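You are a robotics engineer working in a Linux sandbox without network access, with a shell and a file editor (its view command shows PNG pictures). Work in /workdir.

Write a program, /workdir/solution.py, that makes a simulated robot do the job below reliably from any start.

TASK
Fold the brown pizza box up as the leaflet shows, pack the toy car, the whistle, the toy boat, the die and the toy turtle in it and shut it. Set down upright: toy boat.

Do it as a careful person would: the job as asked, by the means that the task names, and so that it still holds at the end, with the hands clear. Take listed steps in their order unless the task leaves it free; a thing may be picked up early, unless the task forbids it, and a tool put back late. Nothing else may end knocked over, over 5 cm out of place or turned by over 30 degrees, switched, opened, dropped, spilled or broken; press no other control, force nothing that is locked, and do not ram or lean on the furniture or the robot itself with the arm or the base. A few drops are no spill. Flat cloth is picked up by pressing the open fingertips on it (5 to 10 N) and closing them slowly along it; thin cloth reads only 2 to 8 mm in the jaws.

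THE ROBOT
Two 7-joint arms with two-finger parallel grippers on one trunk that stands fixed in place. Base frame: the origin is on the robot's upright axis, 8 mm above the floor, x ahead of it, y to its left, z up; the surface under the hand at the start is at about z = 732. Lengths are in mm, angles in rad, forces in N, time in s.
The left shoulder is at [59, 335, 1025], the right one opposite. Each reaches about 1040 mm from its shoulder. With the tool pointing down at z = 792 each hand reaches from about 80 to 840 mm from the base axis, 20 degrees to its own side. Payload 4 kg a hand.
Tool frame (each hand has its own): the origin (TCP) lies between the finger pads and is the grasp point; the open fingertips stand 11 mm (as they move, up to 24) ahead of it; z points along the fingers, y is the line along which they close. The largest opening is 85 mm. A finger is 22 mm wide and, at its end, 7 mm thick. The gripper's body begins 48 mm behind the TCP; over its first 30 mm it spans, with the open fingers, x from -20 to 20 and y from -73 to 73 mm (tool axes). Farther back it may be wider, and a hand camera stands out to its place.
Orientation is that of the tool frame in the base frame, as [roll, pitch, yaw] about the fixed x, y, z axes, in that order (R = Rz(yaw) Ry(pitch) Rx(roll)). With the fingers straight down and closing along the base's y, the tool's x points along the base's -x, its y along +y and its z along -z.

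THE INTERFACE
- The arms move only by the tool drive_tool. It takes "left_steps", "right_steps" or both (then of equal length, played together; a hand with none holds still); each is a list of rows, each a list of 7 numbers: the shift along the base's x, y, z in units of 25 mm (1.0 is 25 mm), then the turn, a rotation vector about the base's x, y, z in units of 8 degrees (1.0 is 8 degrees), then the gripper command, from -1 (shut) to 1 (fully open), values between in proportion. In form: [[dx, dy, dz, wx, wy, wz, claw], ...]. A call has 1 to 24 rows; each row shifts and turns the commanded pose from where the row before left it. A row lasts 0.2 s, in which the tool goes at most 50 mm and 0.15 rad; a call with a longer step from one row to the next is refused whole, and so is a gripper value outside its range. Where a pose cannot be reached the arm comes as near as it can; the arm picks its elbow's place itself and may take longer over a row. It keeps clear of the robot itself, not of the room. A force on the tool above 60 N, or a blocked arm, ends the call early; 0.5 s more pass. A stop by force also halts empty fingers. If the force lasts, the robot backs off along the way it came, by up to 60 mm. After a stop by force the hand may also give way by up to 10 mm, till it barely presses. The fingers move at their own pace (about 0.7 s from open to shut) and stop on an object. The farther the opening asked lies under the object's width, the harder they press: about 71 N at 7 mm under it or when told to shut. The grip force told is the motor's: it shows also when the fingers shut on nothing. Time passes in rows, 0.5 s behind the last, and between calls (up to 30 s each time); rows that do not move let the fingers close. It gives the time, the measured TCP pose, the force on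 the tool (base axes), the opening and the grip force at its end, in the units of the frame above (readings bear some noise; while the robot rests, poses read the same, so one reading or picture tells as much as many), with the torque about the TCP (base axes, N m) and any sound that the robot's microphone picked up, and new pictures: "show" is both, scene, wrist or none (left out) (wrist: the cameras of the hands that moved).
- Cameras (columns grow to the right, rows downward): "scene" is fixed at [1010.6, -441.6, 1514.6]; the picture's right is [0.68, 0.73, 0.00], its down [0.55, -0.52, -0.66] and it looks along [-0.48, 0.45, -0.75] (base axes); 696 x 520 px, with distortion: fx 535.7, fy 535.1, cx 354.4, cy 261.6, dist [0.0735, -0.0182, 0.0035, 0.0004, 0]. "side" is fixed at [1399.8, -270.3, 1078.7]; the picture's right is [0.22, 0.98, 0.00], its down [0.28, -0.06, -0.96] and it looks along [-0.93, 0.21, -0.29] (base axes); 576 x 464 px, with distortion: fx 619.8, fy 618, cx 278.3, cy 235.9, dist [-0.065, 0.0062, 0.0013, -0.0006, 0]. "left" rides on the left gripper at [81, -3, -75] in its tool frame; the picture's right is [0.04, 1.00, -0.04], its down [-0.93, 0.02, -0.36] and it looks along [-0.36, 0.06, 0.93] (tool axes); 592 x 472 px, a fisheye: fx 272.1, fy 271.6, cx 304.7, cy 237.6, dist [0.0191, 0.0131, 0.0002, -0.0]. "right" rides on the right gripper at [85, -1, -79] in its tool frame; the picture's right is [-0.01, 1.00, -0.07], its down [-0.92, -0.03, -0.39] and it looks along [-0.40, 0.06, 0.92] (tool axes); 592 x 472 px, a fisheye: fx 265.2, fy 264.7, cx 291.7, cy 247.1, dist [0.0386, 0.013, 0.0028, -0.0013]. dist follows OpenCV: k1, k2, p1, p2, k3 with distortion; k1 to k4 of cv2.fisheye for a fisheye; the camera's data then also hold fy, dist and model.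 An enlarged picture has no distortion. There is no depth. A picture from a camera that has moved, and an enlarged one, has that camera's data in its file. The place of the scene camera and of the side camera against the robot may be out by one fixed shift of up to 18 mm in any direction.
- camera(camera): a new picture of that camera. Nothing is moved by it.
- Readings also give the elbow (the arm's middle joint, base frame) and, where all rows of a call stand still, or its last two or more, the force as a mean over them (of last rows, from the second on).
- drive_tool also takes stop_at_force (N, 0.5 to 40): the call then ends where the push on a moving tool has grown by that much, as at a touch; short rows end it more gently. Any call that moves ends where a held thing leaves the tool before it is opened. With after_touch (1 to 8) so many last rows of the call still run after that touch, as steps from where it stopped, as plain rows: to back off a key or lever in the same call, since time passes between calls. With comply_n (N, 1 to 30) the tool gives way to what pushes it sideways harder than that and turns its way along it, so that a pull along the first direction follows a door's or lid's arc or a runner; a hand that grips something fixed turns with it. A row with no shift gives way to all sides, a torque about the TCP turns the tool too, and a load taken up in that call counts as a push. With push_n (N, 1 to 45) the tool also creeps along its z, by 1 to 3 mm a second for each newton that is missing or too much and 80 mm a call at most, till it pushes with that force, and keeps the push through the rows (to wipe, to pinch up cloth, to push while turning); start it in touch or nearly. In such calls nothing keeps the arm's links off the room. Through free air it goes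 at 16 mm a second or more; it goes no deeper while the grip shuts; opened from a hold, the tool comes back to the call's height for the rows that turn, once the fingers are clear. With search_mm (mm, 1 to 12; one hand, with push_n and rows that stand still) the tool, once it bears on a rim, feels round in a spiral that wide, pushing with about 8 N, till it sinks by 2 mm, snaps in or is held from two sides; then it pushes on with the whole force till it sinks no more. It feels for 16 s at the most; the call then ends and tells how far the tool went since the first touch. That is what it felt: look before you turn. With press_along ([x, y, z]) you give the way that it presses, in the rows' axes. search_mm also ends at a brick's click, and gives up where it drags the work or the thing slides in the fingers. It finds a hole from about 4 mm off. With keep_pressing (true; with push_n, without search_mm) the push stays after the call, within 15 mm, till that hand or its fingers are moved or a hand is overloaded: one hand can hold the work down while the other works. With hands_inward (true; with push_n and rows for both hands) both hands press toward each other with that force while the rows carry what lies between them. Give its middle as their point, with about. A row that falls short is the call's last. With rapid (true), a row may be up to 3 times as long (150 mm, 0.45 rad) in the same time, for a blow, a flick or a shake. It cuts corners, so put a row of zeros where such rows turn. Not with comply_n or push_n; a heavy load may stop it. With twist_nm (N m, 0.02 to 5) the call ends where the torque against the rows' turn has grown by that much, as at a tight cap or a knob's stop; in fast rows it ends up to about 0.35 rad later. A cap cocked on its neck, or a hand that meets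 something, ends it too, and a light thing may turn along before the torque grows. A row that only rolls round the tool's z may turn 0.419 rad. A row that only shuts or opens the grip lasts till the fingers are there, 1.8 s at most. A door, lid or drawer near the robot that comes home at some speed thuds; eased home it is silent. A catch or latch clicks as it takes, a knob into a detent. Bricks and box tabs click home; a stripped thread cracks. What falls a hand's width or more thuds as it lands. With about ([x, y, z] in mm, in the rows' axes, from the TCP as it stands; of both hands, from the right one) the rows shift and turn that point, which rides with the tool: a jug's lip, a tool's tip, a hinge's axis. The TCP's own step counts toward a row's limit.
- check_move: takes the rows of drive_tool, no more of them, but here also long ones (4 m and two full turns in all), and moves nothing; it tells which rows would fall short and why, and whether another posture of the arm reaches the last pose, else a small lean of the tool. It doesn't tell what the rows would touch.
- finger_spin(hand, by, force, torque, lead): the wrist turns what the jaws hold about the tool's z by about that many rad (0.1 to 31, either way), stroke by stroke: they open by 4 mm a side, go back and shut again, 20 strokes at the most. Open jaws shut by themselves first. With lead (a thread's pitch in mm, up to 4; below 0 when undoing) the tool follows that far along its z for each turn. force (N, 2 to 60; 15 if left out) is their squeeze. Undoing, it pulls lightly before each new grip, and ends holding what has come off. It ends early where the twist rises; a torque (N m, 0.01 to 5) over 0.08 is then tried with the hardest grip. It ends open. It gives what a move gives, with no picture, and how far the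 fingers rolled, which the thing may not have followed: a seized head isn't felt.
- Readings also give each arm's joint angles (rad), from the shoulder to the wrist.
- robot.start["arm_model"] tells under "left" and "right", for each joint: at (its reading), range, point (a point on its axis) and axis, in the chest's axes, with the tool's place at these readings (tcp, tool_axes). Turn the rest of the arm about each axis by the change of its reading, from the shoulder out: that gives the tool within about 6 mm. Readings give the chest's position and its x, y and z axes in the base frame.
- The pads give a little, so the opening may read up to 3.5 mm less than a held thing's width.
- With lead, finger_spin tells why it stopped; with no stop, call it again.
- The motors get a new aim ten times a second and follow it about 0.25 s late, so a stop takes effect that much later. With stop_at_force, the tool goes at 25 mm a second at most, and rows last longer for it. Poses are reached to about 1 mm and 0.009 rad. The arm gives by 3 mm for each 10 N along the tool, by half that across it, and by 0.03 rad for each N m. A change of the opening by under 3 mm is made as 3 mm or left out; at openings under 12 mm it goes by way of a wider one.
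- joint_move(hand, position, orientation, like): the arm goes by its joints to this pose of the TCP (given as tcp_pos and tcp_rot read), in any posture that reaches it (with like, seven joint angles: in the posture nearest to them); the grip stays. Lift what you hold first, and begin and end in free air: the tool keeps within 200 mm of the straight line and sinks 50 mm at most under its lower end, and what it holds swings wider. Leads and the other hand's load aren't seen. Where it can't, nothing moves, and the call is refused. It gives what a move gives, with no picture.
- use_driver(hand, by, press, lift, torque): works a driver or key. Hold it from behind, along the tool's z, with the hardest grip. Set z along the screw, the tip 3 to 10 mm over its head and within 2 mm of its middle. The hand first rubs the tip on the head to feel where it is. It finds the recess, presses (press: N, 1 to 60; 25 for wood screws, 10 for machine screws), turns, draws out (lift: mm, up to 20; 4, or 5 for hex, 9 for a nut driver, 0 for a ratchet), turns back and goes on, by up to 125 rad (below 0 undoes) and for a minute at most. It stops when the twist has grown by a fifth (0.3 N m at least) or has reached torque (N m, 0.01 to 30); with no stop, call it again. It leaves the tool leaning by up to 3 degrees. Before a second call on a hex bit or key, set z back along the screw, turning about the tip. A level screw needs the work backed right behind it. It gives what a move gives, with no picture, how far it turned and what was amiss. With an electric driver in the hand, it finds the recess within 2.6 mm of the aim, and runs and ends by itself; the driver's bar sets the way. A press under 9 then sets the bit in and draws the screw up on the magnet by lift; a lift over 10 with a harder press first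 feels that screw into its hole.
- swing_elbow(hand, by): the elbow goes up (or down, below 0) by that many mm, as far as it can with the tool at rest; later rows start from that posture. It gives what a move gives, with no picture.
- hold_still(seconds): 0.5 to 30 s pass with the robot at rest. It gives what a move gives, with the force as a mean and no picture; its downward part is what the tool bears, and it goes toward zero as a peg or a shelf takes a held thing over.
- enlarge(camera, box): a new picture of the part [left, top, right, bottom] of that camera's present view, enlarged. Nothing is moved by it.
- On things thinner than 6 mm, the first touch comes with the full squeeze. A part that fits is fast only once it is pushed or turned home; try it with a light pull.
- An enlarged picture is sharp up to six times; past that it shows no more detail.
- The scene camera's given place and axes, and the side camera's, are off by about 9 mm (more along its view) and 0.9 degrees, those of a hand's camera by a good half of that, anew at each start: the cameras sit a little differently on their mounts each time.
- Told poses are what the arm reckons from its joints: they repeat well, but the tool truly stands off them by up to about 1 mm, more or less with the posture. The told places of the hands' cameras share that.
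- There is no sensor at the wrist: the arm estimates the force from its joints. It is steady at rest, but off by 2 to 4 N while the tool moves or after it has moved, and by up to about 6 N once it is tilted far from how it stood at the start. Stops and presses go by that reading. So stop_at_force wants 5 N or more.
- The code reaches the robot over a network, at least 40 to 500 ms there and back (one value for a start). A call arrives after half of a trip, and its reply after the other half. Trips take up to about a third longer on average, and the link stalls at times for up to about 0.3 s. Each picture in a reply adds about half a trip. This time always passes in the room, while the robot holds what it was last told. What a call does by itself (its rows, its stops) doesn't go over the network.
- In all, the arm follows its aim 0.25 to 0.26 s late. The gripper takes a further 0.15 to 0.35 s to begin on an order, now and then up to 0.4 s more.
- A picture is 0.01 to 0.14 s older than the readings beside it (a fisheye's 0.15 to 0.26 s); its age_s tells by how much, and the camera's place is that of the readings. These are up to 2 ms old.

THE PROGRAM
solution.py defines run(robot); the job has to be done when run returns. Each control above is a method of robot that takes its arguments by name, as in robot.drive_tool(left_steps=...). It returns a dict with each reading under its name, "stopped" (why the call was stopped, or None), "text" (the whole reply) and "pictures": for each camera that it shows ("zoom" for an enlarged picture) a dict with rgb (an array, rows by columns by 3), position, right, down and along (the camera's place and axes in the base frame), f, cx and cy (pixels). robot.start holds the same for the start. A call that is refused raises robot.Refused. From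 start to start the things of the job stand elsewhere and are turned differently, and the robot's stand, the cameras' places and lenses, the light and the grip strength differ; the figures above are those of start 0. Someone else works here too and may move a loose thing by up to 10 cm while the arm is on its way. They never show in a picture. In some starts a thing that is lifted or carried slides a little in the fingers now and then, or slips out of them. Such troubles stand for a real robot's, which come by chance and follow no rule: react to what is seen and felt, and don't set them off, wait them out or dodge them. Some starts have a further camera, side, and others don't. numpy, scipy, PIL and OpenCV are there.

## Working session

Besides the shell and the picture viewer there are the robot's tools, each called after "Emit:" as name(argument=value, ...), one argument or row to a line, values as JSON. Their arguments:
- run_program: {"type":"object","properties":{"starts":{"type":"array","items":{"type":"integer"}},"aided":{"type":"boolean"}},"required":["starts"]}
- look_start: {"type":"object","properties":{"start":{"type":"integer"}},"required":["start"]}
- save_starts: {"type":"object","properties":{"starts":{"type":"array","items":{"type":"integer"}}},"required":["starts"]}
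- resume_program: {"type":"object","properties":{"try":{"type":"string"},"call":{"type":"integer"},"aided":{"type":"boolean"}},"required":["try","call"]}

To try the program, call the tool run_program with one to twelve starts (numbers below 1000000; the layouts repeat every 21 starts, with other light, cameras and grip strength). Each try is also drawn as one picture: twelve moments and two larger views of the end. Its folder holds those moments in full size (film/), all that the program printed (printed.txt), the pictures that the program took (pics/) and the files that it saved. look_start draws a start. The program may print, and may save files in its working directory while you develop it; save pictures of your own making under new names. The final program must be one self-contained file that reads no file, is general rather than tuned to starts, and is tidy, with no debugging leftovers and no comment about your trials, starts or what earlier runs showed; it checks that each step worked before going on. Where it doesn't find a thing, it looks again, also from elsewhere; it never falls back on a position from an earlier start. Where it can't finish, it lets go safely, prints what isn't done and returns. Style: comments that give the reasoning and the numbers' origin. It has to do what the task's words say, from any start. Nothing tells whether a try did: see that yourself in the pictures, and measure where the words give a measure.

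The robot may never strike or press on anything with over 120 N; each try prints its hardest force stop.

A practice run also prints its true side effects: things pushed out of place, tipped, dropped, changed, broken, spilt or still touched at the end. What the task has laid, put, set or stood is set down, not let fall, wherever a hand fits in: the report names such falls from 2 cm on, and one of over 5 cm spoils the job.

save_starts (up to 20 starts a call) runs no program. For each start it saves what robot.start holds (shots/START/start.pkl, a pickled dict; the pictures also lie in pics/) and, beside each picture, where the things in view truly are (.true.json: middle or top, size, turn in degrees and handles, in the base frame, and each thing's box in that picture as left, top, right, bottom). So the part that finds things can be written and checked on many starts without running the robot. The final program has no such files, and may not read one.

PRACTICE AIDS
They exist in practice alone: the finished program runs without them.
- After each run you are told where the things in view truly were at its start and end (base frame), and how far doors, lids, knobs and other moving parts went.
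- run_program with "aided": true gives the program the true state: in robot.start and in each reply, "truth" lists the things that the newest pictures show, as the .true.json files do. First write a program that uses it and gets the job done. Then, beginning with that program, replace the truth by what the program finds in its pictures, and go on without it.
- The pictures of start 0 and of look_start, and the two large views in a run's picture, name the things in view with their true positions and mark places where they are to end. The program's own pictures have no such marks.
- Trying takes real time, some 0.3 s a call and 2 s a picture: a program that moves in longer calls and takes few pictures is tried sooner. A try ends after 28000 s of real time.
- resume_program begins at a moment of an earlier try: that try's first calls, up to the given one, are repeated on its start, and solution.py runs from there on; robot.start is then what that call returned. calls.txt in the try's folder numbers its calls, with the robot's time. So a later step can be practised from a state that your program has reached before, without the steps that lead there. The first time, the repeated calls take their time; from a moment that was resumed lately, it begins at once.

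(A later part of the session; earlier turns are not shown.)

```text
truly, at the start (base frame, mm): brown pizza box middle [536.0, -118.0, 735.0], turned 89.0 degrees; toy car middle [539.0, 28.0, 744.0], turned -7.0 degrees; brown pizza box inside top [534.0, -118.0, 736.0], turned 89.0 degrees; whistle middle [324.0, 18.0, 742.0], turned -63.0 degrees; toy boat middle [410.0, 49.0, 746.0], turned 158.0 degrees; die middle [618.0, 20.0, 745.0], turned -96.0 degrees; toy turtle middle [841.0, -7.0, 742.0], turned -39.0 degrees; brown pizza box left side middle [534.0, -220.0, 735.0], turned to 0.0 degrees (shut 90.0, open 0.0); brown pizza box left back ear middle [433.0, -218.0, 735.0], turned to 0.0 degrees (shut 90.0, open 0.0); brown pizza box left front ear middle [638.0, -222.0, 735.0], turned to -0.0 degrees (shut 90.0, open 0.0); box leaflet middle [617.0, 192.0, 866.0], turned -3.0 degrees; brown pizza box left lid wing middle [333.0, -207.0, 735.0], turned to 0.0 degrees (shut 90.0, open 0.0); brown pizza box back wall middle [434.0, -116.0, 735.0], turned to -0.0 degrees (shut 90.0, open 0.0); brown pizza box front wall middle [638.0, -120.0, 735.0], turned to -0.0 degrees (shut 90.0, open 0.0); brown pizza box wall top middle [662.0, -120.0, 735.0], turned to 0.0 degrees (shut 90.0, open 0.0); brown pizza box lid middle [337.0, -115.0, 735.0], turned to 0.0 degrees (shut 90.0, open 0.0)
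truly, at the end (base frame, mm): brown pizza box middle [578.0, -147.0, 735.0], turned 89.0 degrees; toy car middle [536.0, -107.0, 747.0], turned -1.0 degrees; brown pizza box inside top [576.0, -147.0, 736.0], turned 89.0 degrees; whistle middle [609.0, -106.0, 745.0], turned -1.0 degrees; toy boat middle [532.0, -187.0, 749.0], turned 1.0 degrees; die middle [569.0, -146.0, 748.0], turned -91.0 degrees; toy turtle middle [609.0, -178.0, 745.0], turned 0.0 degrees; box leaflet middle [617.0, 192.0, 866.0], turned -3.0 degrees; brown pizza box left back ear middle [498.0, -204.0, 755.0], turned to 89.4 degrees (shut 90.0, open 0.0); brown pizza box left lid wing middle [572.0, -224.0, 757.0], turned to 87.3 degrees (shut 90.0, open 0.0); brown pizza box left side middle [577.0, -228.0, 755.0], turned to 89.5 degrees (shut 90.0, open 0.0); folded orange t-shirt middle [490.0, 439.0, 764.0], turned 88.0 degrees; folded orange t-shirt middle [480.0, 435.0, 743.0], turned 86.0 degrees; brown pizza box back wall middle [495.0, -146.0, 755.0], turned to 87.0 degrees (shut 90.0, open 0.0); brown pizza box lid middle [571.0, -147.0, 773.0], turned to 94.8 degrees (shut 90.0, open 0.0); brown pizza box left front ear middle [655.0, -204.0, 755.0], turned to 89.5 degrees (shut 90.0, open 0.0)
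truly, parts that move: brown pizza box left side turns from 90 (shut) to 0 (open) degrees: 0 at the start, 0 to 143.4 on the way, 89.5 at the end; brown pizza box left back ear turns from 90 (shut) to 0 (open) degrees: 0 at the start, -21 to 155.9 on the way, 89.4 at the end; brown pizza box left front ear turns from 90 (shut) to 0 (open) degrees: -0 at the start, -21 to 153.2 on the way, 89.5 at the end; brown pizza box left lid wing turns from 90 (shut) to 0 (open) degrees: 0 at the start, 0 to 154.8 on the way, 87.3 at the end; brown pizza box back wall turns from 90 (shut) to 0 (open) degrees: -0 at the start, -1.6 to 90.4 on the way, 87 at the end; brown pizza box front wall turns from 90 (shut) to 0 (open) degrees: -0 at the start, -0 to 90.6 on the way, 89.3 at the end; brown pizza box wall top turns from 90 (shut) to 0 (open) degrees: 0 at the start, 0 to 90.2 on the way, 83.1 at the end; brown pizza box lid turns from 90 (shut) to 0 (open) degrees: 0 at the start, -0.2 to 94.8 on the way, 94.8 at the end

start 4209: the program ran to its end; ended at 877 s after 513 calls; force stops 0; side effects: none; picture: runs/073_start4209/film.png
truly, at the start (base frame, mm): brown pizza box middle [548.0, -139.0, 739.0], turned -84.0 degrees; toy car middle [450.0, 31.0, 747.0], turned 111.0 degrees; brown pizza box inside top [550.0, -139.0, 740.0], turned -84.0 degrees; whistle middle [377.0, -18.0, 746.0], turned -125.0 degrees; toy boat middle [692.0, 43.0, 750.0], turned -147.0 degrees; die middle [863.0, 49.0, 749.0], turned -60.0 degrees; toy turtle middle [889.0, -131.0, 747.0], turned -10.0 degrees; box leaflet middle [603.0, 185.0, 870.0], turned 3.0 degrees; brown pizza box right front ear middle [455.0, -251.0, 739.0], turned to -0.0 degrees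 (shut 90.0, open 0.0); brown pizza box right side middle [558.0, -241.0, 739.0], turned to 0.0 degrees (shut 90.0, open 0.0); brown pizza box front wall middle [446.0, -149.0, 739.0], turned to -0.0 degrees (shut 90.0, open 0.0); brown pizza box wall top middle [423.0, -152.0, 739.0], turned to 0.0 degrees (shut 90.0, open 0.0); brown pizza box inner wall middle [399.0, -154.0, 739.0], turned to 0.0 degrees (shut 90.0, open 0.0); brown pizza box right back ear middle [659.0, -230.0, 739.0], turned to 0.0 degrees (shut 90.0, open 0.0); brown pizza box back wall middle [650.0, -129.0, 739.0], turned to -0.0 degrees (shut 90.0, open 0.0); brown pizza box left front ear middle [435.0, -48.0, 739.0], turned to -0.0 degrees (shut 90.0, open 0.0)
truly, at the end (base frame, mm): brown pizza box middle [585.0, -150.0, 739.0], turned 90.0 degrees; toy car middle [539.0, -108.0, 750.0], turned 180.0 degrees; brown pizza box inside top [583.0, -150.0, 740.0], turned 90.0 degrees; whistle middle [542.0, -188.0, 749.0], turned 178.0 degrees; toy boat middle [617.0, -109.0, 753.0], turned 180.0 degrees; die middle [577.0, -142.0, 752.0], turned -1.0 degrees; toy turtle middle [619.0, -176.0, 750.0], turned -2.0 degrees; box leaflet middle [603.0, 185.0, 870.0], turned 3.0 degrees; brown pizza box left back ear middle [506.0, -207.0, 759.0], turned to 89.3 degrees (shut 90.0, open 0.0); folded orange t-shirt middle [464.0, 409.0, 768.0], turned 94.0 degrees; brown pizza box left lid wing middle [580.0, -227.0, 761.0], turned to 87.9 degrees (shut 90.0, open 0.0); brown pizza box left side middle [584.0, -231.0, 759.0], turned to 89.8 degrees (shut 90.0, open 0.0); folded orange t-shirt middle [454.0, 404.0, 747.0], turned 91.0 degrees; brown pizza box back wall middle [502.0, -149.0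, 759.0], turned to 87.0 degrees (shut 90.0, open 0.0); brown pizza box lid middle [578.0, -150.0, 777.0], turned to 95.0 degrees (shut 90.0, open 0.0); brown pizza box left front ear middle [663.0, -206.0, 759.0], turned to 89.5 degrees (shut 90.0, open 0.0)
truly, parts that move: brown pizza box right front ear turns from 90 (shut) to 0 (open) degrees: -0 at the start, -27.9 to 154.1 on the way, 89.5 at the end; brown pizza box right side turns from 90 (shut) to 0 (open) degrees: 0 at the start, 0 to 146.3 on the way, 89.5 at the end; brown pizza box front wall turns from 90 (shut) to 0 (open) degrees: -0 at the start, -0 to 90.8 on the way, 89.3 at the end; brown pizza box wall top turns from 90 (shut) to 0 (open) degrees: 0 at the start, 0 to 94.2 on the way, 85.9 at the end; brown pizza box inner wall turns from 90 (shut) to 0 (open) degrees: 0 at the start, 0 to 108.4 on the way, 93.1 at the end; brown pizza box right back ear turns from 90 (shut) to 0 (open) degrees: 0 at the start, -27.9 to 157.4 on the way, 89.3 at the end; brown pizza box back wall turns from 90 (shut) to 0 (open) degrees: -0 at the start, -1.4 to 90.5 on the way, 87 at the end; brown pizza box left front ear turns from 90 (shut) to 0 (open) degrees: -0 at the start, -23 to 153.5 on the way, 89.5 at the end

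start 4210: the program ran to its end; ended at 924 s after 590 calls; force stops 0; side effects: none; picture: runs/073_start4210/film.png
truly, at the start (base frame, mm): brown pizza box middle [637.0, -211.0, 736.0], turned 103.0 degrees; toy car middle [413.0, -14.0, 746.0], turned -70.0 degrees; brown pizza box inside top [635.0, -212.0, 738.0], turned 103.0 degrees; whistle middle [531.0, -14.0, 744.0], turned -16.0 degrees; toy boat middle [631.0, -26.0, 749.0], turned -1.0 degrees; die middle [758.0, -35.0, 747.0], turned 21.0 degrees; toy turtle middle [905.0, -86.0, 745.0], turned -125.0 degrees; box leaflet middle [660.0, 106.0, 868.0], turned -4.0 degrees; brown pizza box lid middle [443.0, -257.0, 736.0], turned to 0.0 degrees (shut 90.0, open 0.0); brown pizza box right side middle [613.0, -112.0, 736.0], turned to 0.0 degrees (shut 90.0, open 0.0); brown pizza box left lid wing middle [461.0, -348.0, 736.0], turned to 0.0 degrees (shut 90.0, open 0.0); brown pizza box back wall middle [537.0, -235.0, 736.0], turned to -0.0 degrees (shut 90.0, open 0.0); brown pizza box right back ear middle [515.0, -135.0, 736.0], turned to 0.0 degrees (shut 90.0, open 0.0); folded orange t-shirt middle [537.0, 355.0, 766.0], turned 87.0 degrees; brown pizza box left back ear middle [561.0, -334.0, 736.0], turned to 0.0 degrees (shut 90.0, open 0.0); brown pizza box lid flap middle [353.0, -278.0, 736.0], turned to 0.0 degrees (shut 90.0, open 0.0)
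truly, at the end (base frame, mm): brown pizza box middle [566.0, -235.0, 736.0], turned 91.0 degrees; toy car middle [524.0, -192.0, 749.0], turned 1.0 degrees; brown pizza box inside top [565.0, -235.0, 738.0], turned 91.0 degrees; whistle middle [594.0, -192.0, 747.0], turned -1.0 degrees; toy boat middle [520.0, -276.0, 752.0], turned 0.0 degrees; die middle [560.0, -232.0, 750.0], turned 90.0 degrees; toy turtle middle [601.0, -267.0, 750.0], turned 179.0 degrees; brown pizza box left back ear middle [489.0, -294.0, 757.0], turned to 89.4 degrees (shut 90.0, open 0.0); brown pizza box left lid wing middle [562.0, -312.0, 760.0], turned to 88.3 degrees (shut 90.0, open 0.0); box leaflet middle [660.0, 106.0, 868.0], turned -4.0 degrees; brown pizza box left side middle [567.0, -317.0, 757.0], turned to 89.4 degrees (shut 90.0, open 0.0); folded orange t-shirt middle [537.0, 355.0, 766.0], turned 87.0 degrees; brown pizza box back wall middle [484.0, -236.0, 757.0], turned to 87.0 degrees (shut 90.0, open 0.0); brown pizza box lid middle [559.0, -235.0, 775.0], turned to 94.6 degrees (shut 90.0, open 0.0); brown pizza box left front ear middle [645.0, -290.0, 757.0], turned to 89.5 degrees (shut 90.0, open 0.0); folded orange t-shirt middle [527.0, 351.0, 745.0], turned 85.0 degrees
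truly, parts that move: brown pizza box lid turns from 90 (shut) to 0 (open) degrees: 0 at the start, -1.3 to 94.6 on the way, 94.6 at the end; brown pizza box right side turns from 90 (shut) to 0 (open) degrees: 0 at the start, 0 to 140.5 on the way, 91.6 at the end; brown pizza box left lid wing turns from 90 (shut) to 0 (open) degrees: 0 at the start, -0.4 to 156.9 on the way, 88.3 at the end; brown pizza box back wall turns from 90 (shut) to 0 (open) degrees: -0 at the start, -1.7 to 90.5 on the way, 87 at the end; brown pizza box right back ear turns from 90 (shut) to 0 (open) degrees: 0 at the start, -12.9 to 157 on the way, 89.4 at the end; brown pizza box left back ear turns from 90 (shut) to 0 (open) degrees: 0 at the start, -12.7 to 156.1 on the way, 89.4 at the end; brown pizza box lid flap turns from 90 (shut) to 0 (open) degrees: 0 at the start, -0.7 to 124.6 on the way, 84.9 at the end; brown pizza box right lid wing turns from 90 (shut) to 0 (open) degrees: 0 at the start, 0 to 156.3 on the way, 91.8 at the end

start 4211: the program ran to its end; ended at 931 s after 576 calls; force stops 0; side effects: none; picture: runs/073_start4211/film.png
truly, at the start (base frame, mm): brown pizza box middle [601.0, -168.0, 740.0], turned 94.0 degrees; toy car middle [314.0, -14.0, 749.0], turned 123.0 degrees; brown pizza box inside top [600.0, -168.0, 741.0], turned 94.0 degrees; whistle middle [515.0, 1.0, 747.0], turned 0.0 degrees; toy boat middle [792.0, -68.0, 752.0], turned -107.0 degrees; die middle [827.0, -126.0, 750.0], turned -22.0 degrees; toy turtle middle [367.0, 9.0, 747.0], turned 174.0 degrees; box leaflet middle [622.0, 125.0, 871.0], turned -7.0 degrees; folded orange t-shirt middle [512.0, 380.0, 769.0], turned 84.0 degrees; brown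 pizza box left back ear middle [507.0, -276.0, 740.0], turned to 0.0 degrees (shut 90.0, open 0.0); brown pizza box left lid wing middle [406.0, -273.0, 740.0], turned to 0.0 degrees (shut 90.0, open 0.0); folded orange t-shirt middle [502.0, 377.0, 748.0], turned 82.0 degrees; brown pizza box right back ear middle [494.0, -73.0, 740.0], turned to 0.0 degrees (shut 90.0, open 0.0); brown pizza box right side middle [595.0, -66.0, 740.0], turned to 0.0 degrees (shut 90.0, open 0.0); brown pizza box left side middle [608.0, -270.0, 740.0], turned to 0.0 degrees (shut 90.0, open 0.0); brown pizza box back wall middle [499.0, -175.0, 740.0], turned to -0.0 degrees (shut 90.0, open 0.0)
truly, at the end (base frame, mm): brown pizza box middle [573.0, -196.0, 740.0], turned 89.0 degrees; toy car middle [524.0, -159.0, 752.0], turned 166.0 degrees; brown pizza box inside top [571.0, -195.0, 741.0], turned 89.0 degrees; whistle middle [613.0, -157.0, 750.0], turned -93.0 degrees; toy boat middle [531.0, -234.0, 755.0], turned 180.0 degrees; die middle [567.0, -192.0, 753.0], turned 179.0 degrees; toy turtle middle [604.0, -236.0, 750.0], turned -179.0 degrees; box leaflet middle [622.0, 125.0, 871.0], turned -7.0 degrees; brown pizza box left back ear middle [493.0, -253.0, 760.0], turned to 89.3 degrees (shut 90.0, open 0.0); brown pizza box left lid wing middle [567.0, -273.0, 763.0], turned to 89.2 degrees (shut 90.0, open 0.0); brown pizza box left side middle [571.0, -277.0, 760.0], turned to 89.4 degrees (shut 90.0, open 0.0); folded orange t-shirt middle [512.0, 380.0, 769.0], turned 84.0 degrees; folded orange t-shirt middle [502.0, 377.0, 748.0], turned 82.0 degrees; brown pizza box back wall middle [490.0, -194.0, 760.0], turned to 87.0 degrees (shut 90.0, open 0.0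); brown pizza box lid middle [566.0, -195.0, 778.0], turned to 94.6 degrees (shut 90.0, open 0.0); brown pizza box left front ear middle [650.0, -253.0, 760.0], turned to 89.5 degrees (shut 90.0, open 0.0)
truly, parts that move: brown pizza box left back ear turns from 90 (shut) to 0 (open) degrees: 0 at the start, -14.6 to 158.5 on the way, 89.3 at the end; brown pizza box left lid wing turns from 90 (shut) to 0 (open) degrees: 0 at the start, -0.2 to 158.2 on the way, 89.2 at the end; brown pizza box right back ear turns from 90 (shut) to 0 (open) degrees: 0 at the start, -7.5 to 158.3 on the way, 89.3 at the end; brown pizza box right side turns from 90 (shut) to 0 (open) degrees: 0 at the start, 0 to 137.9 on the way, 89.9 at the end; brown pizza box left side turns from 90 (shut) to 0 (open) degrees: 0 at the start, 0 to 141.1 on the way, 89.4 at the end; brown pizza box back wall turns from 90 (shut) to 0 (open) degrees: -0 at the start, -1.7 to 90.6 on the way, 87 at the end; brown pizza box lid turns from 90 (shut) to 0 (open) degrees: 0 at the start, -0.7 to 94.7 on the way, 94.6 at the end; brown pizza box lid flap turns from 90 (shut) to 0 (open) degrees: 0 at the start, -1.2 to 124.7 on the way, 84.8 at the end

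start 4213: the program ran to its end; ended at 1215 s after 653 calls; force stops 0; side effects: none; picture: runs/073_start4213/film.png
truly, at the start (base frame, mm): brown pizza box middle [568.0, -135.0, 740.0], turned -62.0 degrees; toy car middle [459.0, 4.0, 750.0], turned -21.0 degrees; brown pizza box inside top [569.0, -134.0, 742.0], turned -62.0 degrees; whistle middle [337.0, -33.0, 748.0], turned -134.0 degrees; toy boat middle [854.0, 75.0, 753.0], turned 43.0 degrees; die middle [668.0, 110.0, 752.0], turned -169.0 degrees; toy turtle middle [886.0, 31.0, 748.0], turned -19.0 degrees; box leaflet middle [592.0, 229.0, 871.0], turned 7.0 degrees; brown pizza box front wall middle [478.0, -183.0, 740.0], turned to -0.0 degrees (shut 90.0, open 0.0); brown pizza box wall top middle [456.0, -194.0, 740.0], turned to 0.0 degrees (shut 90.0, open 0.0); brown pizza box right front ear middle [524.0, -274.0, 740.0], turned to -0.0 degrees (shut 90.0, open 0.0); brown pizza box inner wall middle [436.0, -205.0, 740.0], turned to 0.0 degrees (shut 90.0, open 0.0); brown pizza box right side middle [616.0, -225.0, 740.0], turned to 0.0 degrees (shut 90.0, open 0.0); brown pizza box left front ear middle [428.0, -94.0, 740.0], turned to -0.0 degrees (shut 90.0, open 0.0); brown pizza box left back ear middle [609.0, 3.0, 740.0], turned to 0.0 degrees (shut 90.0, open 0.0); brown pizza box left side middle [519.0, -45.0, 740.0], turned to 0.0 degrees (shut 90.0, open 0.0)
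truly, at the end (base frame, mm): brown pizza box middle [579.0, -149.0, 740.0], turned 90.0 degrees; toy car middle [536.0, -111.0, 753.0], turned 0.0 degrees; brown pizza box inside top [577.0, -149.0, 742.0], turned 90.0 degrees; whistle middle [611.0, -119.0, 751.0], turned -1.0 degrees; toy boat middle [545.0, -196.0, 756.0], turned 0.0 degrees; die middle [564.0, -151.0, 755.0], turned 89.0 degrees; toy turtle middle [610.0, -178.0, 751.0], turned 0.0 degrees; box leaflet middle [592.0, 229.0, 871.0], turned 7.0 degrees; brown pizza box left back ear middle [500.0, -207.0, 761.0], turned to 89.3 degrees (shut 90.0, open 0.0); brown pizza box left lid wing middle [574.0, -226.0, 764.0], turned to 89.8 degrees (shut 90.0, open 0.0); brown pizza box left side middle [579.0, -230.0, 761.0], turned to 89.8 degrees (shut 90.0, open 0.0); folded orange t-shirt middle [425.0, 450.0, 770.0], turned 98.0 degrees; folded orange t-shirt middle [416.0, 444.0, 749.0], turned 95.0 degrees; brown pizza box back wall middle [496.0, -149.0, 761.0], turned to 87.0 degrees (shut 90.0, open 0.0); brown pizza box lid middle [572.0, -149.0, 779.0], turned to 94.3 degrees (shut 90.0, open 0.0); brown pizza box left front ear middle [657.0, -205.0, 761.0], turned to 89.5 degrees (shut 90.0, open 0.0)
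truly, parts that move: brown pizza box front wall turns from 90 (shut) to 0 (open) degrees: -0 at the start, -0 to 90.8 on the way, 89.3 at the end; brown pizza box wall top turns from 90 (shut) to 0 (open) degrees: 0 at the start, 0 to 98.5 on the way, 87.8 at the end; brown pizza box right front ear turns from 90 (shut) to 0 (open) degrees: -0 at the start, -27.6 to 148.1 on the way, 89.5 at the end; brown pizza box inner wall turns from 90 (shut) to 0 (open) degrees: 0 at the start, 0 to 106.5 on the way, 91.2 at the end; brown pizza box right side turns from 90 (shut) to 0 (open) degrees: 0 at the start, 0 to 145.8 on the way, 89.5 at the end; brown pizza box left front ear turns from 90 (shut) to 0 (open) degrees: -0 at the start, -22.5 to 150.1 on the way, 89.5 at the end; brown pizza box left back ear turns from 90 (shut) to 0 (open) degrees: 0 at the start, -22.4 to 154.9 on the way, 89.3 at the end; brown pizza box left side turns from 90 (shut) to 0 (open) degrees: 0 at the start, 0 to 143.9 on the way, 89.8 at the end

start 4218: the program ran to its end; ended at 872 s after 544 calls; force stops 0; side effects: none; picture: runs/073_start4218/film.png
truly, at the start (base frame, mm): brown pizza box middle [523.0, 6.0, 734.0], turned -93.0 degrees; toy car middle [821.0, 164.0, 743.0], turned -3.0 degrees; brown pizza box inside top [525.0, 6.0, 735.0], turned -93.0 degrees; whistle middle [348.0, 135.0, 741.0], turned 8.0 degrees; toy boat middle [302.0, -48.0, 746.0], turned 120.0 degrees; die middle [601.0, 184.0, 743.0], turned 164.0 degrees; toy turtle middle [459.0, 157.0, 742.0], turned -30.0 degrees; box leaflet middle [532.0, 315.0, 865.0], turned 5.0 degrees; brown pizza box right side middle [517.0, -96.0, 734.0], turned to 0.0 degrees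 (shut 90.0, open 0.0); brown pizza box right back ear middle [619.0, -102.0, 734.0], turned to 0.0 degrees (shut 90.0, open 0.0); brown pizza box right front ear middle [414.0, -89.0, 734.0], turned to -0.0 degrees (shut 90.0, open 0.0); brown pizza box back wall middle [626.0, 0.0, 734.0], turned to -0.0 degrees (shut 90.0, open 0.0); brown pizza box front wall middle [421.0, 12.0, 734.0], turned to -0.0 degrees (shut 90.0, open 0.0); brown pizza box left side middle [530.0, 108.0, 734.0], turned to 0.0 degrees (shut 90.0, open 0.0); brown pizza box left front ear middle [426.0, 114.0, 734.0], turned to -0.0 degrees (shut 90.0, open 0.0); brown pizza box right lid wing middle [719.0, -99.0, 734.0], turned to 0.0 degrees (shut 90.0, open 0.0)
truly, at the end (base frame, mm): brown pizza box middle [589.0, -5.0, 734.0], turned 91.0 degrees; toy car middle [544.0, 37.0, 746.0], turned 1.0 degrees; brown pizza box inside top [587.0, -5.0, 735.0], turned 91.0 degrees; whistle middle [536.0, -35.0, 744.0], turned 92.0 degrees; toy boat middle [616.0, 35.0, 749.0], turned 2.0 degrees; die middle [583.0, -3.0, 746.0], turned -178.0 degrees; toy turtle middle [625.0, -44.0, 745.0], turned -1.0 degrees; box leaflet middle [532.0, 315.0, 865.0], turned 5.0 degrees; folded orange t-shirt middle [370.0, 540.0, 763.0], turned 97.0 degrees; brown pizza box left back ear middle [512.0, -65.0, 754.0], turned to 89.3 degrees (shut 90.0, open 0.0); folded orange t-shirt middle [361.0, 535.0, 742.0], turned 94.0 degrees; brown pizza box left side middle [591.0, -86.0, 754.0], turned to 89.8 degrees (shut 90.0, open 0.0); brown pizza box left lid wing middle [586.0, -82.0, 756.0], turned to 91.1 degrees (shut 90.0, open 0.0); brown pizza box back wall middle [507.0, -7.0, 754.0], turned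 to 87.1 degrees (shut 90.0, open 0.0); brown pizza box lid middle [582.0, -5.0, 772.0], turned to 94.9 degrees (shut 90.0, open 0.0); brown pizza box left front ear middle [669.0, -59.0, 754.0], turned to 89.5 degrees (shut 90.0, open 0.0)
truly, parts that move: brown pizza box right side turns from 90 (shut) to 0 (open) degrees: 0 at the start, 0 to 145.2 on the way, 89.6 at the end; brown pizza box right back ear turns from 90 (shut) to 0 (open) degrees: 0 at the start, -25.9 to 157.6 on the way, 89.3 at the end; brown pizza box right front ear turns from 90 (shut) to 0 (open) degrees: -0 at the start, -25.9 to 154.6 on the way, 89.5 at the end; brown pizza box back wall turns from 90 (shut) to 0 (open) degrees: -0 at the start, -1.4 to 90.5 on the way, 87.1 at the end; brown pizza box front wall turns from 90 (shut) to 0 (open) degrees: -0 at the start, -0 to 90.8 on the way, 89.3 at the end; brown pizza box left side turns from 90 (shut) to 0 (open) degrees: 0 at the start, 0 to 142 on the way, 89.8 at the end; brown pizza box left front ear turns from 90 (shut) to 0 (open) degrees: -0 at the start, -17.1 to 149 on the way, 89.5 at the end; brown pizza box right lid wing turns from 90 (shut) to 0 (open) degrees: 0 at the start, -0.2 to 160.3 on the way, 94.1 at the end

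start 4212: the program ran to its end; ended at 835 s after 534 calls; force stops 0; side effects: none; picture: runs/073_start4212/film.png
truly, at the start (base frame, mm): brown pizza box middle [614.0, -146.0, 744.0], turned 131.0 degrees; toy car middle [422.0, -25.0, 753.0], turned 60.0 degrees; brown pizza box inside top [612.0, -147.0, 745.0], turned 131.0 degrees; whistle middle [870.0, -20.0, 752.0], turned -91.0 degrees; toy boat middle [608.0, 47.0, 757.0], turned 179.0 degrees; die middle [930.0, 40.0, 754.0], turned -3.0 degrees; toy turtle middle [473.0, 30.0, 753.0], turned 27.0 degrees; box leaflet middle [668.0, 208.0, 875.0], turned 2.0 degrees; brown pizza box back wall middle [536.0, -213.0, 744.0], turned to -0.0 degrees (shut 90.0, open 0.0); brown pizza box right back ear middle [470.0, -136.0, 744.0], turned to 0.0 degrees (shut 90.0, open 0.0); brown pizza box lid middle [463.0, -277.0, 744.0], turned to -0.0 degrees (shut 90.0, open 0.0); brown pizza box right lid wing middle [400.0, -209.0, 744.0], turned to 0.0 degrees (shut 90.0, open 0.0); brown pizza box right side middle [547.0, -69.0, 744.0], turned to 0.0 degrees (shut 90.0, open 0.0); brown pizza box left back ear middle [604.0, -290.0, 744.0], turned to 0.0 degrees (shut 90.0, open 0.0); brown pizza box left lid wing middle [522.0, -348.0, 744.0], turned to 0.0 degrees (shut 90.0, open 0.0); brown pizza box right front ear middle [625.0, -1.0, 744.0], turned to -0.0 degrees (shut 90.0, open 0.0)
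truly, at the end (base frame, mm): brown pizza box middle [585.0, -160.0, 744.0], turned 91.0 degrees; toy car middle [541.0, -124.0, 756.0], turned 1.0 degrees; brown pizza box inside top [583.0, -160.0, 745.0], turned 91.0 degrees; whistle middle [626.0, -143.0, 755.0], turned -87.0 degrees; toy boat middle [542.0, -203.0, 760.0], turned 1.0 degrees; die middle [571.0, -172.0, 757.0], turned -90.0 degrees; toy turtle middle [615.0, -202.0, 756.0], turned -86.0 degrees; box leaflet middle [668.0, 208.0, 875.0], turned 2.0 degrees; brown pizza box left back ear middle [507.0, -220.0, 764.0], turned to 89.4 degrees (shut 90.0, open 0.0); brown pizza box left lid wing middle [581.0, -238.0, 767.0], turned to 88.4 degrees (shut 90.0, open 0.0); brown pizza box left side middle [586.0, -242.0, 764.0], turned to 89.4 degrees (shut 90.0, open 0.0); folded orange t-shirt middle [506.0, 434.0, 773.0], turned 95.0 degrees; folded orange t-shirt middle [496.0, 429.0, 752.0], turned 92.0 degrees; brown pizza box back wall middle [502.0, -161.0, 764.0], turned to 87.0 degrees (shut 90.0, open 0.0); brown pizza box lid middle [578.0, -160.0, 782.0], turned to 94.6 degrees (shut 90.0, open 0.0); brown pizza box left front ear middle [664.0, -215.0, 764.0], turned to 89.5 degrees (shut 90.0, open 0.0)
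truly, parts that move: brown pizza box back wall turns from 90 (shut) to 0 (open) degrees: -0 at the start, -1.7 to 90.2 on the way, 87 at the end; brown pizza box right back ear turns from 90 (shut) to 0 (open) degrees: 0 at the start, -13.6 to 159.5 on the way, 89.4 at the end; brown pizza box lid turns from 90 (shut) to 0 (open) degrees: -0 at the start, -3.2 to 94.6 on the way, 94.6 at the end; brown pizza box right lid wing turns from 90 (shut) to 0 (open) degrees: 0 at the start, -0.4 to 150.6 on the way, 88.4 at the end; brown pizza box right side turns from 90 (shut) to 0 (open) degrees: 0 at the start, 0 to 140.8 on the way, 89.8 at the end; brown pizza box left back ear turns from 90 (shut) to 0 (open) degrees: 0 at the start, -20.6 to 157.3 on the way, 89.4 at the end; brown pizza box left lid wing turns from 90 (shut) to 0 (open) degrees: 0 at the start, -1 to 152.1 on the way, 88.4 at the end; brown pizza box right front ear turns from 90 (shut) to 0 (open) degrees: -0 at the start, -13.6 to 152.6 on the way, 89.5 at the end

start 4202: the program ran to its end; ended at 983 s after 608 calls; force stops 0; side effects: none; picture: runs/073_start4202/film.png
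truly, at the start (base frame, mm): brown pizza box middle [552.0, -69.0, 739.0], turned 99.0 degrees; toy car middle [439.0, 135.0, 748.0], turned -165.0 degrees; brown pizza box inside top [550.0, -70.0, 740.0], turned 99.0 degrees; whistle middle [284.0, 96.0, 747.0], turned 132.0 degrees; toy boat middle [618.0, 138.0, 752.0], turned 17.0 degrees; die middle [347.0, 74.0, 750.0], turned -146.0 degrees; toy turtle middle [690.0, 159.0, 747.0], turned -110.0 degrees; box leaflet middle [551.0, 313.0, 870.0], turned 7.0 degrees; brown pizza box left side middle [568.0, -170.0, 739.0], turned to -0.0 degrees (shut 90.0, open 0.0); brown pizza box back wall middle [451.0, -85.0, 739.0], turned to -0.0 degrees (shut 90.0, open 0.0); brown pizza box left back ear middle [468.0, -186.0, 739.0], turned to 0.0 degrees (shut 90.0, open 0.0); brown pizza box front wall middle [653.0, -53.0, 739.0], turned to -0.0 degrees (shut 90.0, open 0.0); brown pizza box right side middle [536.0, 31.0, 739.0], turned to 0.0 degrees (shut 90.0, open 0.0); brown pizza box left front ear middle [671.0, -154.0, 739.0], turned to -0.0 degrees (shut 90.0, open 0.0); brown pizza box wall top middle [677.0, -50.0, 739.0], turned to 0.0 degrees (shut 90.0, open 0.0); brown pizza box right back ear middle [436.0, 15.0, 739.0], turned to 0.0 degrees (shut 90.0, open 0.0)
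truly, at the end (base frame, mm): brown pizza box middle [590.0, -77.0, 739.0], turned 89.0 degrees; toy car middle [545.0, -34.0, 751.0], turned 178.0 degrees; brown pizza box inside top [589.0, -77.0, 740.0], turned 89.0 degrees; whistle middle [620.0, -34.0, 750.0], turned 178.0 degrees; toy boat middle [547.0, -118.0, 755.0], turned -2.0 degrees; die middle [580.0, -73.0, 753.0], turned -91.0 degrees; toy turtle middle [623.0, -109.0, 750.0], turned -179.0 degrees; box leaflet middle [551.0, 313.0, 870.0], turned 7.0 degrees; brown pizza box left back ear middle [511.0, -134.0, 759.0], turned to 89.6 degrees (shut 90.0, open 0.0); brown pizza box left side middle [589.0, -159.0, 759.0], turned to 89.4 degrees (shut 90.0, open 0.0); brown pizza box left lid wing middle [584.0, -152.0, 762.0], turned to 97.3 degrees (shut 90.0, open 0.0); folded orange t-shirt middle [380.0, 539.0, 768.0], turned 96.0 degrees; folded orange t-shirt middle [371.0, 534.0, 747.0], turned 94.0 degrees; brown pizza box back wall middle [508.0, -75.0, 759.0], turned to 87.1 degrees (shut 90.0, open 0.0); brown pizza box lid middle [583.0, -77.0, 777.0], turned to 94.6 degrees (shut 90.0, open 0.0); brown pizza box left front ear middle [668.0, -135.0, 759.0], turned to 89.5 degrees (shut 90.0, open 0.0)
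truly, parts that move: brown pizza box left side turns from 90 (shut) to 0 (open) degrees: -0 at the start, -0 to 146.3 on the way, 89.4 at the end; brown pizza box back wall turns from 90 (shut) to 0 (open) degrees: -0 at the start, -1.6 to 89.7 on the way, 87.1 at the end; brown pizza box left back ear turns from 90 (shut) to 0 (open) degrees: 0 at the start, -27.9 to 157.1 on the way, 89.6 at the end; brown pizza box front wall turns from 90 (shut) to 0 (open) degrees: -0 at the start, -0 to 90.6 on the way, 89.4 at the end; brown pizza box right side turns from 90 (shut) to 0 (open) degrees: 0 at the start, 0 to 144.8 on the way, 89.7 at the end; brown pizza box left front ear turns from 90 (shut) to 0 (open) degrees: -0 at the start, -27.9 to 150.7 on the way, 89.5 at the end; brown pizza box wall top turns from 90 (shut) to 0 (open) degrees: 0 at the start, 0 to 95.7 on the way, 79.4 at the end; brown pizza box right back ear turns from 90 (shut) to 0 (open) degrees: 0 at the start, -24.7 to 158.2 on the way, 89.4 at the end

start 4216: the program ran to its end; ended at 895 s after 552 calls; force stops 0; side effects: none; picture: runs/073_start4216/film.png
truly, at the start (base frame, mm): brown pizza box middle [579.0, 31.0, 750.0], turned -82.0 degrees; toy car middle [397.0, 208.0, 761.0], turned 41.0 degrees; brown pizza box inside top [581.0, 31.0, 752.0], turned -82.0 degrees; whistle middle [307.0, 90.0, 759.0], turned -20.0 degrees; toy boat middle [809.0, 264.0, 762.0], turned -13.0 degrees; die middle [737.0, 220.0, 762.0], turned -6.0 degrees; toy turtle middle [535.0, 212.0, 758.0], turned 105.0 degrees; box leaflet middle [545.0, 378.0, 882.0], turned 3.0 degrees; brown pizza box inner wall middle [431.0, 10.0, 750.0], turned to 0.0 degrees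 (shut 90.0, open 0.0); brown pizza box wall top middle [454.0, 13.0, 750.0], turned to 0.0 degrees (shut 90.0, open 0.0); brown pizza box front wall middle [478.0, 17.0, 750.0], turned to -0.0 degrees (shut 90.0, open 0.0); brown pizza box right front ear middle [490.0, -85.0, 750.0], turned to -0.0 degrees (shut 90.0, open 0.0); brown pizza box left side middle [565.0, 132.0, 750.0], turned to 0.0 degrees (shut 90.0, open 0.0); brown pizza box left front ear middle [462.0, 117.0, 750.0], turned to -0.0 degrees (shut 90.0, open 0.0); brown pizza box left back ear middle [666.0, 145.0, 750.0], turned to 0.0 degrees (shut 90.0, open 0.0); brown pizza box right side middle [593.0, -71.0, 750.0], turned to 0.0 degrees (shut 90.0, open 0.0)
truly, at the end (base frame, mm): brown pizza box middle [571.0, 17.0, 750.0], turned 91.0 degrees; toy car middle [526.0, 57.0, 764.0], turned 1.0 degrees; brown pizza box inside top [569.0, 17.0, 752.0], turned 91.0 degrees; whistle middle [598.0, 61.0, 762.0], turned 179.0 degrees; toy boat middle [599.0, -22.0, 765.0], turned 3.0 degrees; die middle [568.0, 21.0, 765.0], turned 1.0 degrees; toy turtle middle [526.0, -19.0, 761.0], turned 177.0 degrees; box leaflet middle [545.0, 378.0, 882.0], turned 3.0 degrees; brown pizza box left back ear middle [493.0, -42.0, 771.0], turned to 89.3 degrees (shut 90.0, open 0.0); brown pizza box left lid wing middle [567.0, -59.0, 774.0], turned to 91.0 degrees (shut 90.0, open 0.0); brown pizza box left side middle [572.0, -64.0, 771.0], turned to 89.7 degrees (shut 90.0, open 0.0); folded orange t-shirt middle [373.0, 600.0, 780.0], turned 96.0 degrees; folded orange t-shirt middle [363.0, 595.0, 759.0], turned 93.0 degrees; brown pizza box back wall middle [489.0, 17.0, 771.0], turned to 87.0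 degrees (shut 90.0, open 0.0); brown pizza box lid middle [564.0, 17.0, 790.0], turned to 94.4 degrees (shut 90.0, open 0.0); brown pizza box left front ear middle [650.0, -38.0, 771.0], turned to 89.5 degrees (shut 90.0, open 0.0)
truly, parts that move: brown pizza box inner wall turns from 90 (shut) to 0 (open) degrees: 0 at the start, 0 to 109 on the way, 94.8 at the end; brown pizza box wall top turns from 90 (shut) to 0 (open) degrees: 0 at the start, 0 to 93.2 on the way, 84.2 at the end; brown pizza box front wall turns from 90 (shut) to 0 (open) degrees: -0 at the start, -0 to 90.8 on the way, 89.3 at the end; brown pizza box right front ear turns from 90 (shut) to 0 (open) degrees: -0 at the start, -24.1 to 153.3 on the way, 89.5 at the end; brown pizza box left side turns from 90 (shut) to 0 (open) degrees: 0 at the start, 0 to 141.1 on the way, 89.7 at the end; brown pizza box left front ear turns from 90 (shut) to 0 (open) degrees: -0 at the start, -14.3 to 149.8 on the way, 89.5 at the end; brown pizza box left back ear turns from 90 (shut) to 0 (open) degrees: 0 at the start, -14.3 to 157.4 on the way, 89.3 at the end; brown pizza box right side turns from 90 (shut) to 0 (open) degrees: 0 at the start, 0 to 144.5 on the way, 89.4 at the end
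```

```bash
cd /workdir && cmp solution.py /tmp/solution_tidy_1.py && echo same && wc -l solution.py && ls runs | grep '^073' && for d in runs/073_*; do echo "== $d"; ls $d | tr '\n' ' '; echo; cat $d/printed.txt | head -20; tail -1 $d/calls.txt | cut -c1-200; done
```

```text
same
2192 solution.py
073_start4201
073_start4202
073_start4204
073_start4206
073_start4207
073_start4209
073_start4210
073_start4211
073_start4212
073_start4213
073_start4216
073_start4218
== runs/073_start4201
calls.txt film film.png pics printed.txt solution.py 
567 992.3 s camera
== runs/073_start4202
calls.txt film film.png pics printed.txt solution.py 
608 983.2 s camera
== runs/073_start4204
calls.txt film film.png pics printed.txt solution.py 
524 925.0 s camera
== runs/073_start4206
calls.txt film film.png pics printed.txt solution.py 
521 818.1 s camera
== runs/073_start4207
calls.txt film film.png pics printed.txt solution.py 
534 934.7 s camera
== runs/073_start4209
calls.txt film film.png pics printed.txt solution.py 
513 877.0 s camera
== runs/073_start4210
calls.txt film film.png pics printed.txt solution.py 
590 923.8 s camera
== runs/073_start4211
calls.txt film film.png pics printed.txt solution.py 
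576 930.9 s camera
== runs/073_start4212
calls.txt film film.png pics printed.txt solution.py 
534 834.5 s camera
== runs/073_start4213
calls.txt film film.png pics printed.txt solution.py 
653 1214.9 s camera
== runs/073_start4216
calls.txt film film.png pics printed.txt solution.py 
552 894.8 s camera
== runs/073_start4218
calls.txt film film.png pics printed.txt solution.py 
544 872.2 s camera
```

```bash
cd /workdir && sed -n 1,140p solution.py
```

```text
"""Fold the pizza box as its leaflet shows, pack five toys in it and shut it.

The order is the leaflet's: sides, ears, front wall, inner wall, back wall, wings and
flap, then the toys, then the lid. One hand always holds the light box while the other
folds. Card springs back by nearly half, so each crease is bent well past square.

The box is followed by fitting a jointed model of it to the edges in the pictures. That
gives its place before each step and the angles of its creases after it.

Lengths are in mm and angles in degrees, but for the joints' (rad).
"""
import contextlib
import itertools
import re

import cv2
import numpy as np
from scipy.spatial.transform import Rotation

X, Y, Z = np.eye(3)
HANDS = ('left', 'right')
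OTHER = {'left': 'right', 'right': 'left'}


class Failed(Exception):
    """A step did not work, or cannot be done safely."""


class NoWay(Failed):
    """An arm has no clear way to where it is wanted."""


def vec(*numbers):
    return np.array(numbers, float)


def unit(v):
    return v / np.linalg.norm(v)


def cos_sin(degrees):
    return np.cos(np.radians(degrees)), np.sin(np.radians(degrees))


def turn(axis, degrees):
    """The matrix that turns about an axis."""
    return Rotation.from_rotvec(unit(axis) * np.radians(degrees)).as_matrix()


def towards(start, end, degrees):
    """The direction that lies so many degrees from one unit vector to a second, square one."""
    c, s = cos_sin(degrees)
    return c * start + s * end


def heading(way):
    return np.degrees(np.arctan2(way[1], way[0]))


def wrapped(degrees):
    return (degrees + 180) % 360 - 180


class Blocks:
    """Cuboids to keep clear of, each given as (middle, axes in columns, half sizes)."""

    def __init__(self, blocks):
        self.middles, self.axes, self.halves = (np.array(part, float) for part in zip(*blocks))

    def local(self, points):
        return (points - self.middles[:, None]) @ self.axes

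    def distance(self, points):
        outside = np.maximum(0, abs(self.local(points)) - self.halves[:, None])
        return np.linalg.norm(outside, axis=2).min(axis=0)

    def hide(self, points, eye):
        """For each flat block and each point, whether the block lies between point and eye."""
        start, end = self.local(points), self.local(eye[None])
        part = start[..., 2:] / (start - end)[..., 2:]
        return (abs(part[..., 0] - 0.5) < 0.5) & (
            abs(start + part * (end - start)) < self.halves[:, None]).all(axis=2)


# ---------------------------------------------------------------------------------------
# The box. Its frame lies on the table under the middle of its base: x across, y to the
# lid, z up. The figures are measured on the die-cut blank.

CARD = 3.0          # thickness; the creases turn about the card's middle
HALF = 81.5         # from the middle to each of the base's four creases
SIDE_EDGE = 122.7   # from the middle to a flat side's outer edge
WALL = 41.2         # a wall, from its crease to its top
EAR = 78.0          # from the middle to the ears' creases
RIM = 6.8           # the strip between front wall and inner wall
FRONT = -78.0       # the middle of the finished double front wall
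LID = 153.3         # from the lid's crease to the flap's
WING = 77.0         # from the middle to a wing's crease


def mirrored(outline):
    return [(-x, y) for x, y in reversed(outline)]


def whole(right_half):
    return right_half + mirrored(right_half)


def cut_blank():
    """Each panel: its parent, a point on its crease, the way out from there, its outline."""
    panels = {
        'base': (None, None, None, whole([(HALF, -HALF), (HALF, HALF)])),
        'front': ('base', -HALF * Y, -Y, whole([(83, -122.6), (83, -HALF)])),
        'rim': ('front', -122.6 * Y, -Y, whole([(78.5, -129.4), (78.5, -122.6)])),
        'inner': ('rim', -129.4 * Y, -Y, whole([(28, -167.4), (29, -170.4), (61, -170.4), (62, -167.4),
                                                (76, -167.4), (78.5, -129.4)])),
        'back': ('base', HALF * Y, Y, whole([(HALF, HALF), (HALF, 122.8)])),
        'lid': ('back', 122.8 * Y, Y, whole([(WING, 122.8), (WING, 276.1)])),
        'flap': ('lid', 276.1 * Y, Y, whole([(72, 276.1), (61, 308.4)])),
    }
    pairs = {
        'side': ('base', HALF * X, X, [(HALF, -EAR), (SIDE_EDGE, -EAR), (SIDE_EDGE, EAR), (HALF, EAR)]),
        'front ear': ('side', -EAR * Y, -Y, [(84.5, -EAR), (84.5, -130.4), (110.5, -130.4),
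                                             (120.6, -110.4), (120.6, -EAR)]),
        'back ear': ('side', EAR * Y, Y, [(120.6, EAR), (120.6, 107.6), (110.5, 127.6),
                                          (84.5, 127.6), (84.5, EAR)]),
        'wing': ('lid', WING * X, X, [(WING, 129.5), (84, 131), (92, 137), (100, 147.5),
                                      (110, 166), (110, 256.5), (WING, 270)]),
    }
    for (name, (parent, crease, out, outline)), side in itertools.product(pairs.items(), (1, -1)):
        flip = vec(side, 1, 1)
        panels[name, side] = ((parent, side) if parent in pairs else parent, crease * flip,
                              out * flip, outline if side > 0 else mirrored(outline))
    return panels


PANELS = cut_blank()


class Box:
    """Where the box stands and how far each crease is folded (0 is flat)."""
```

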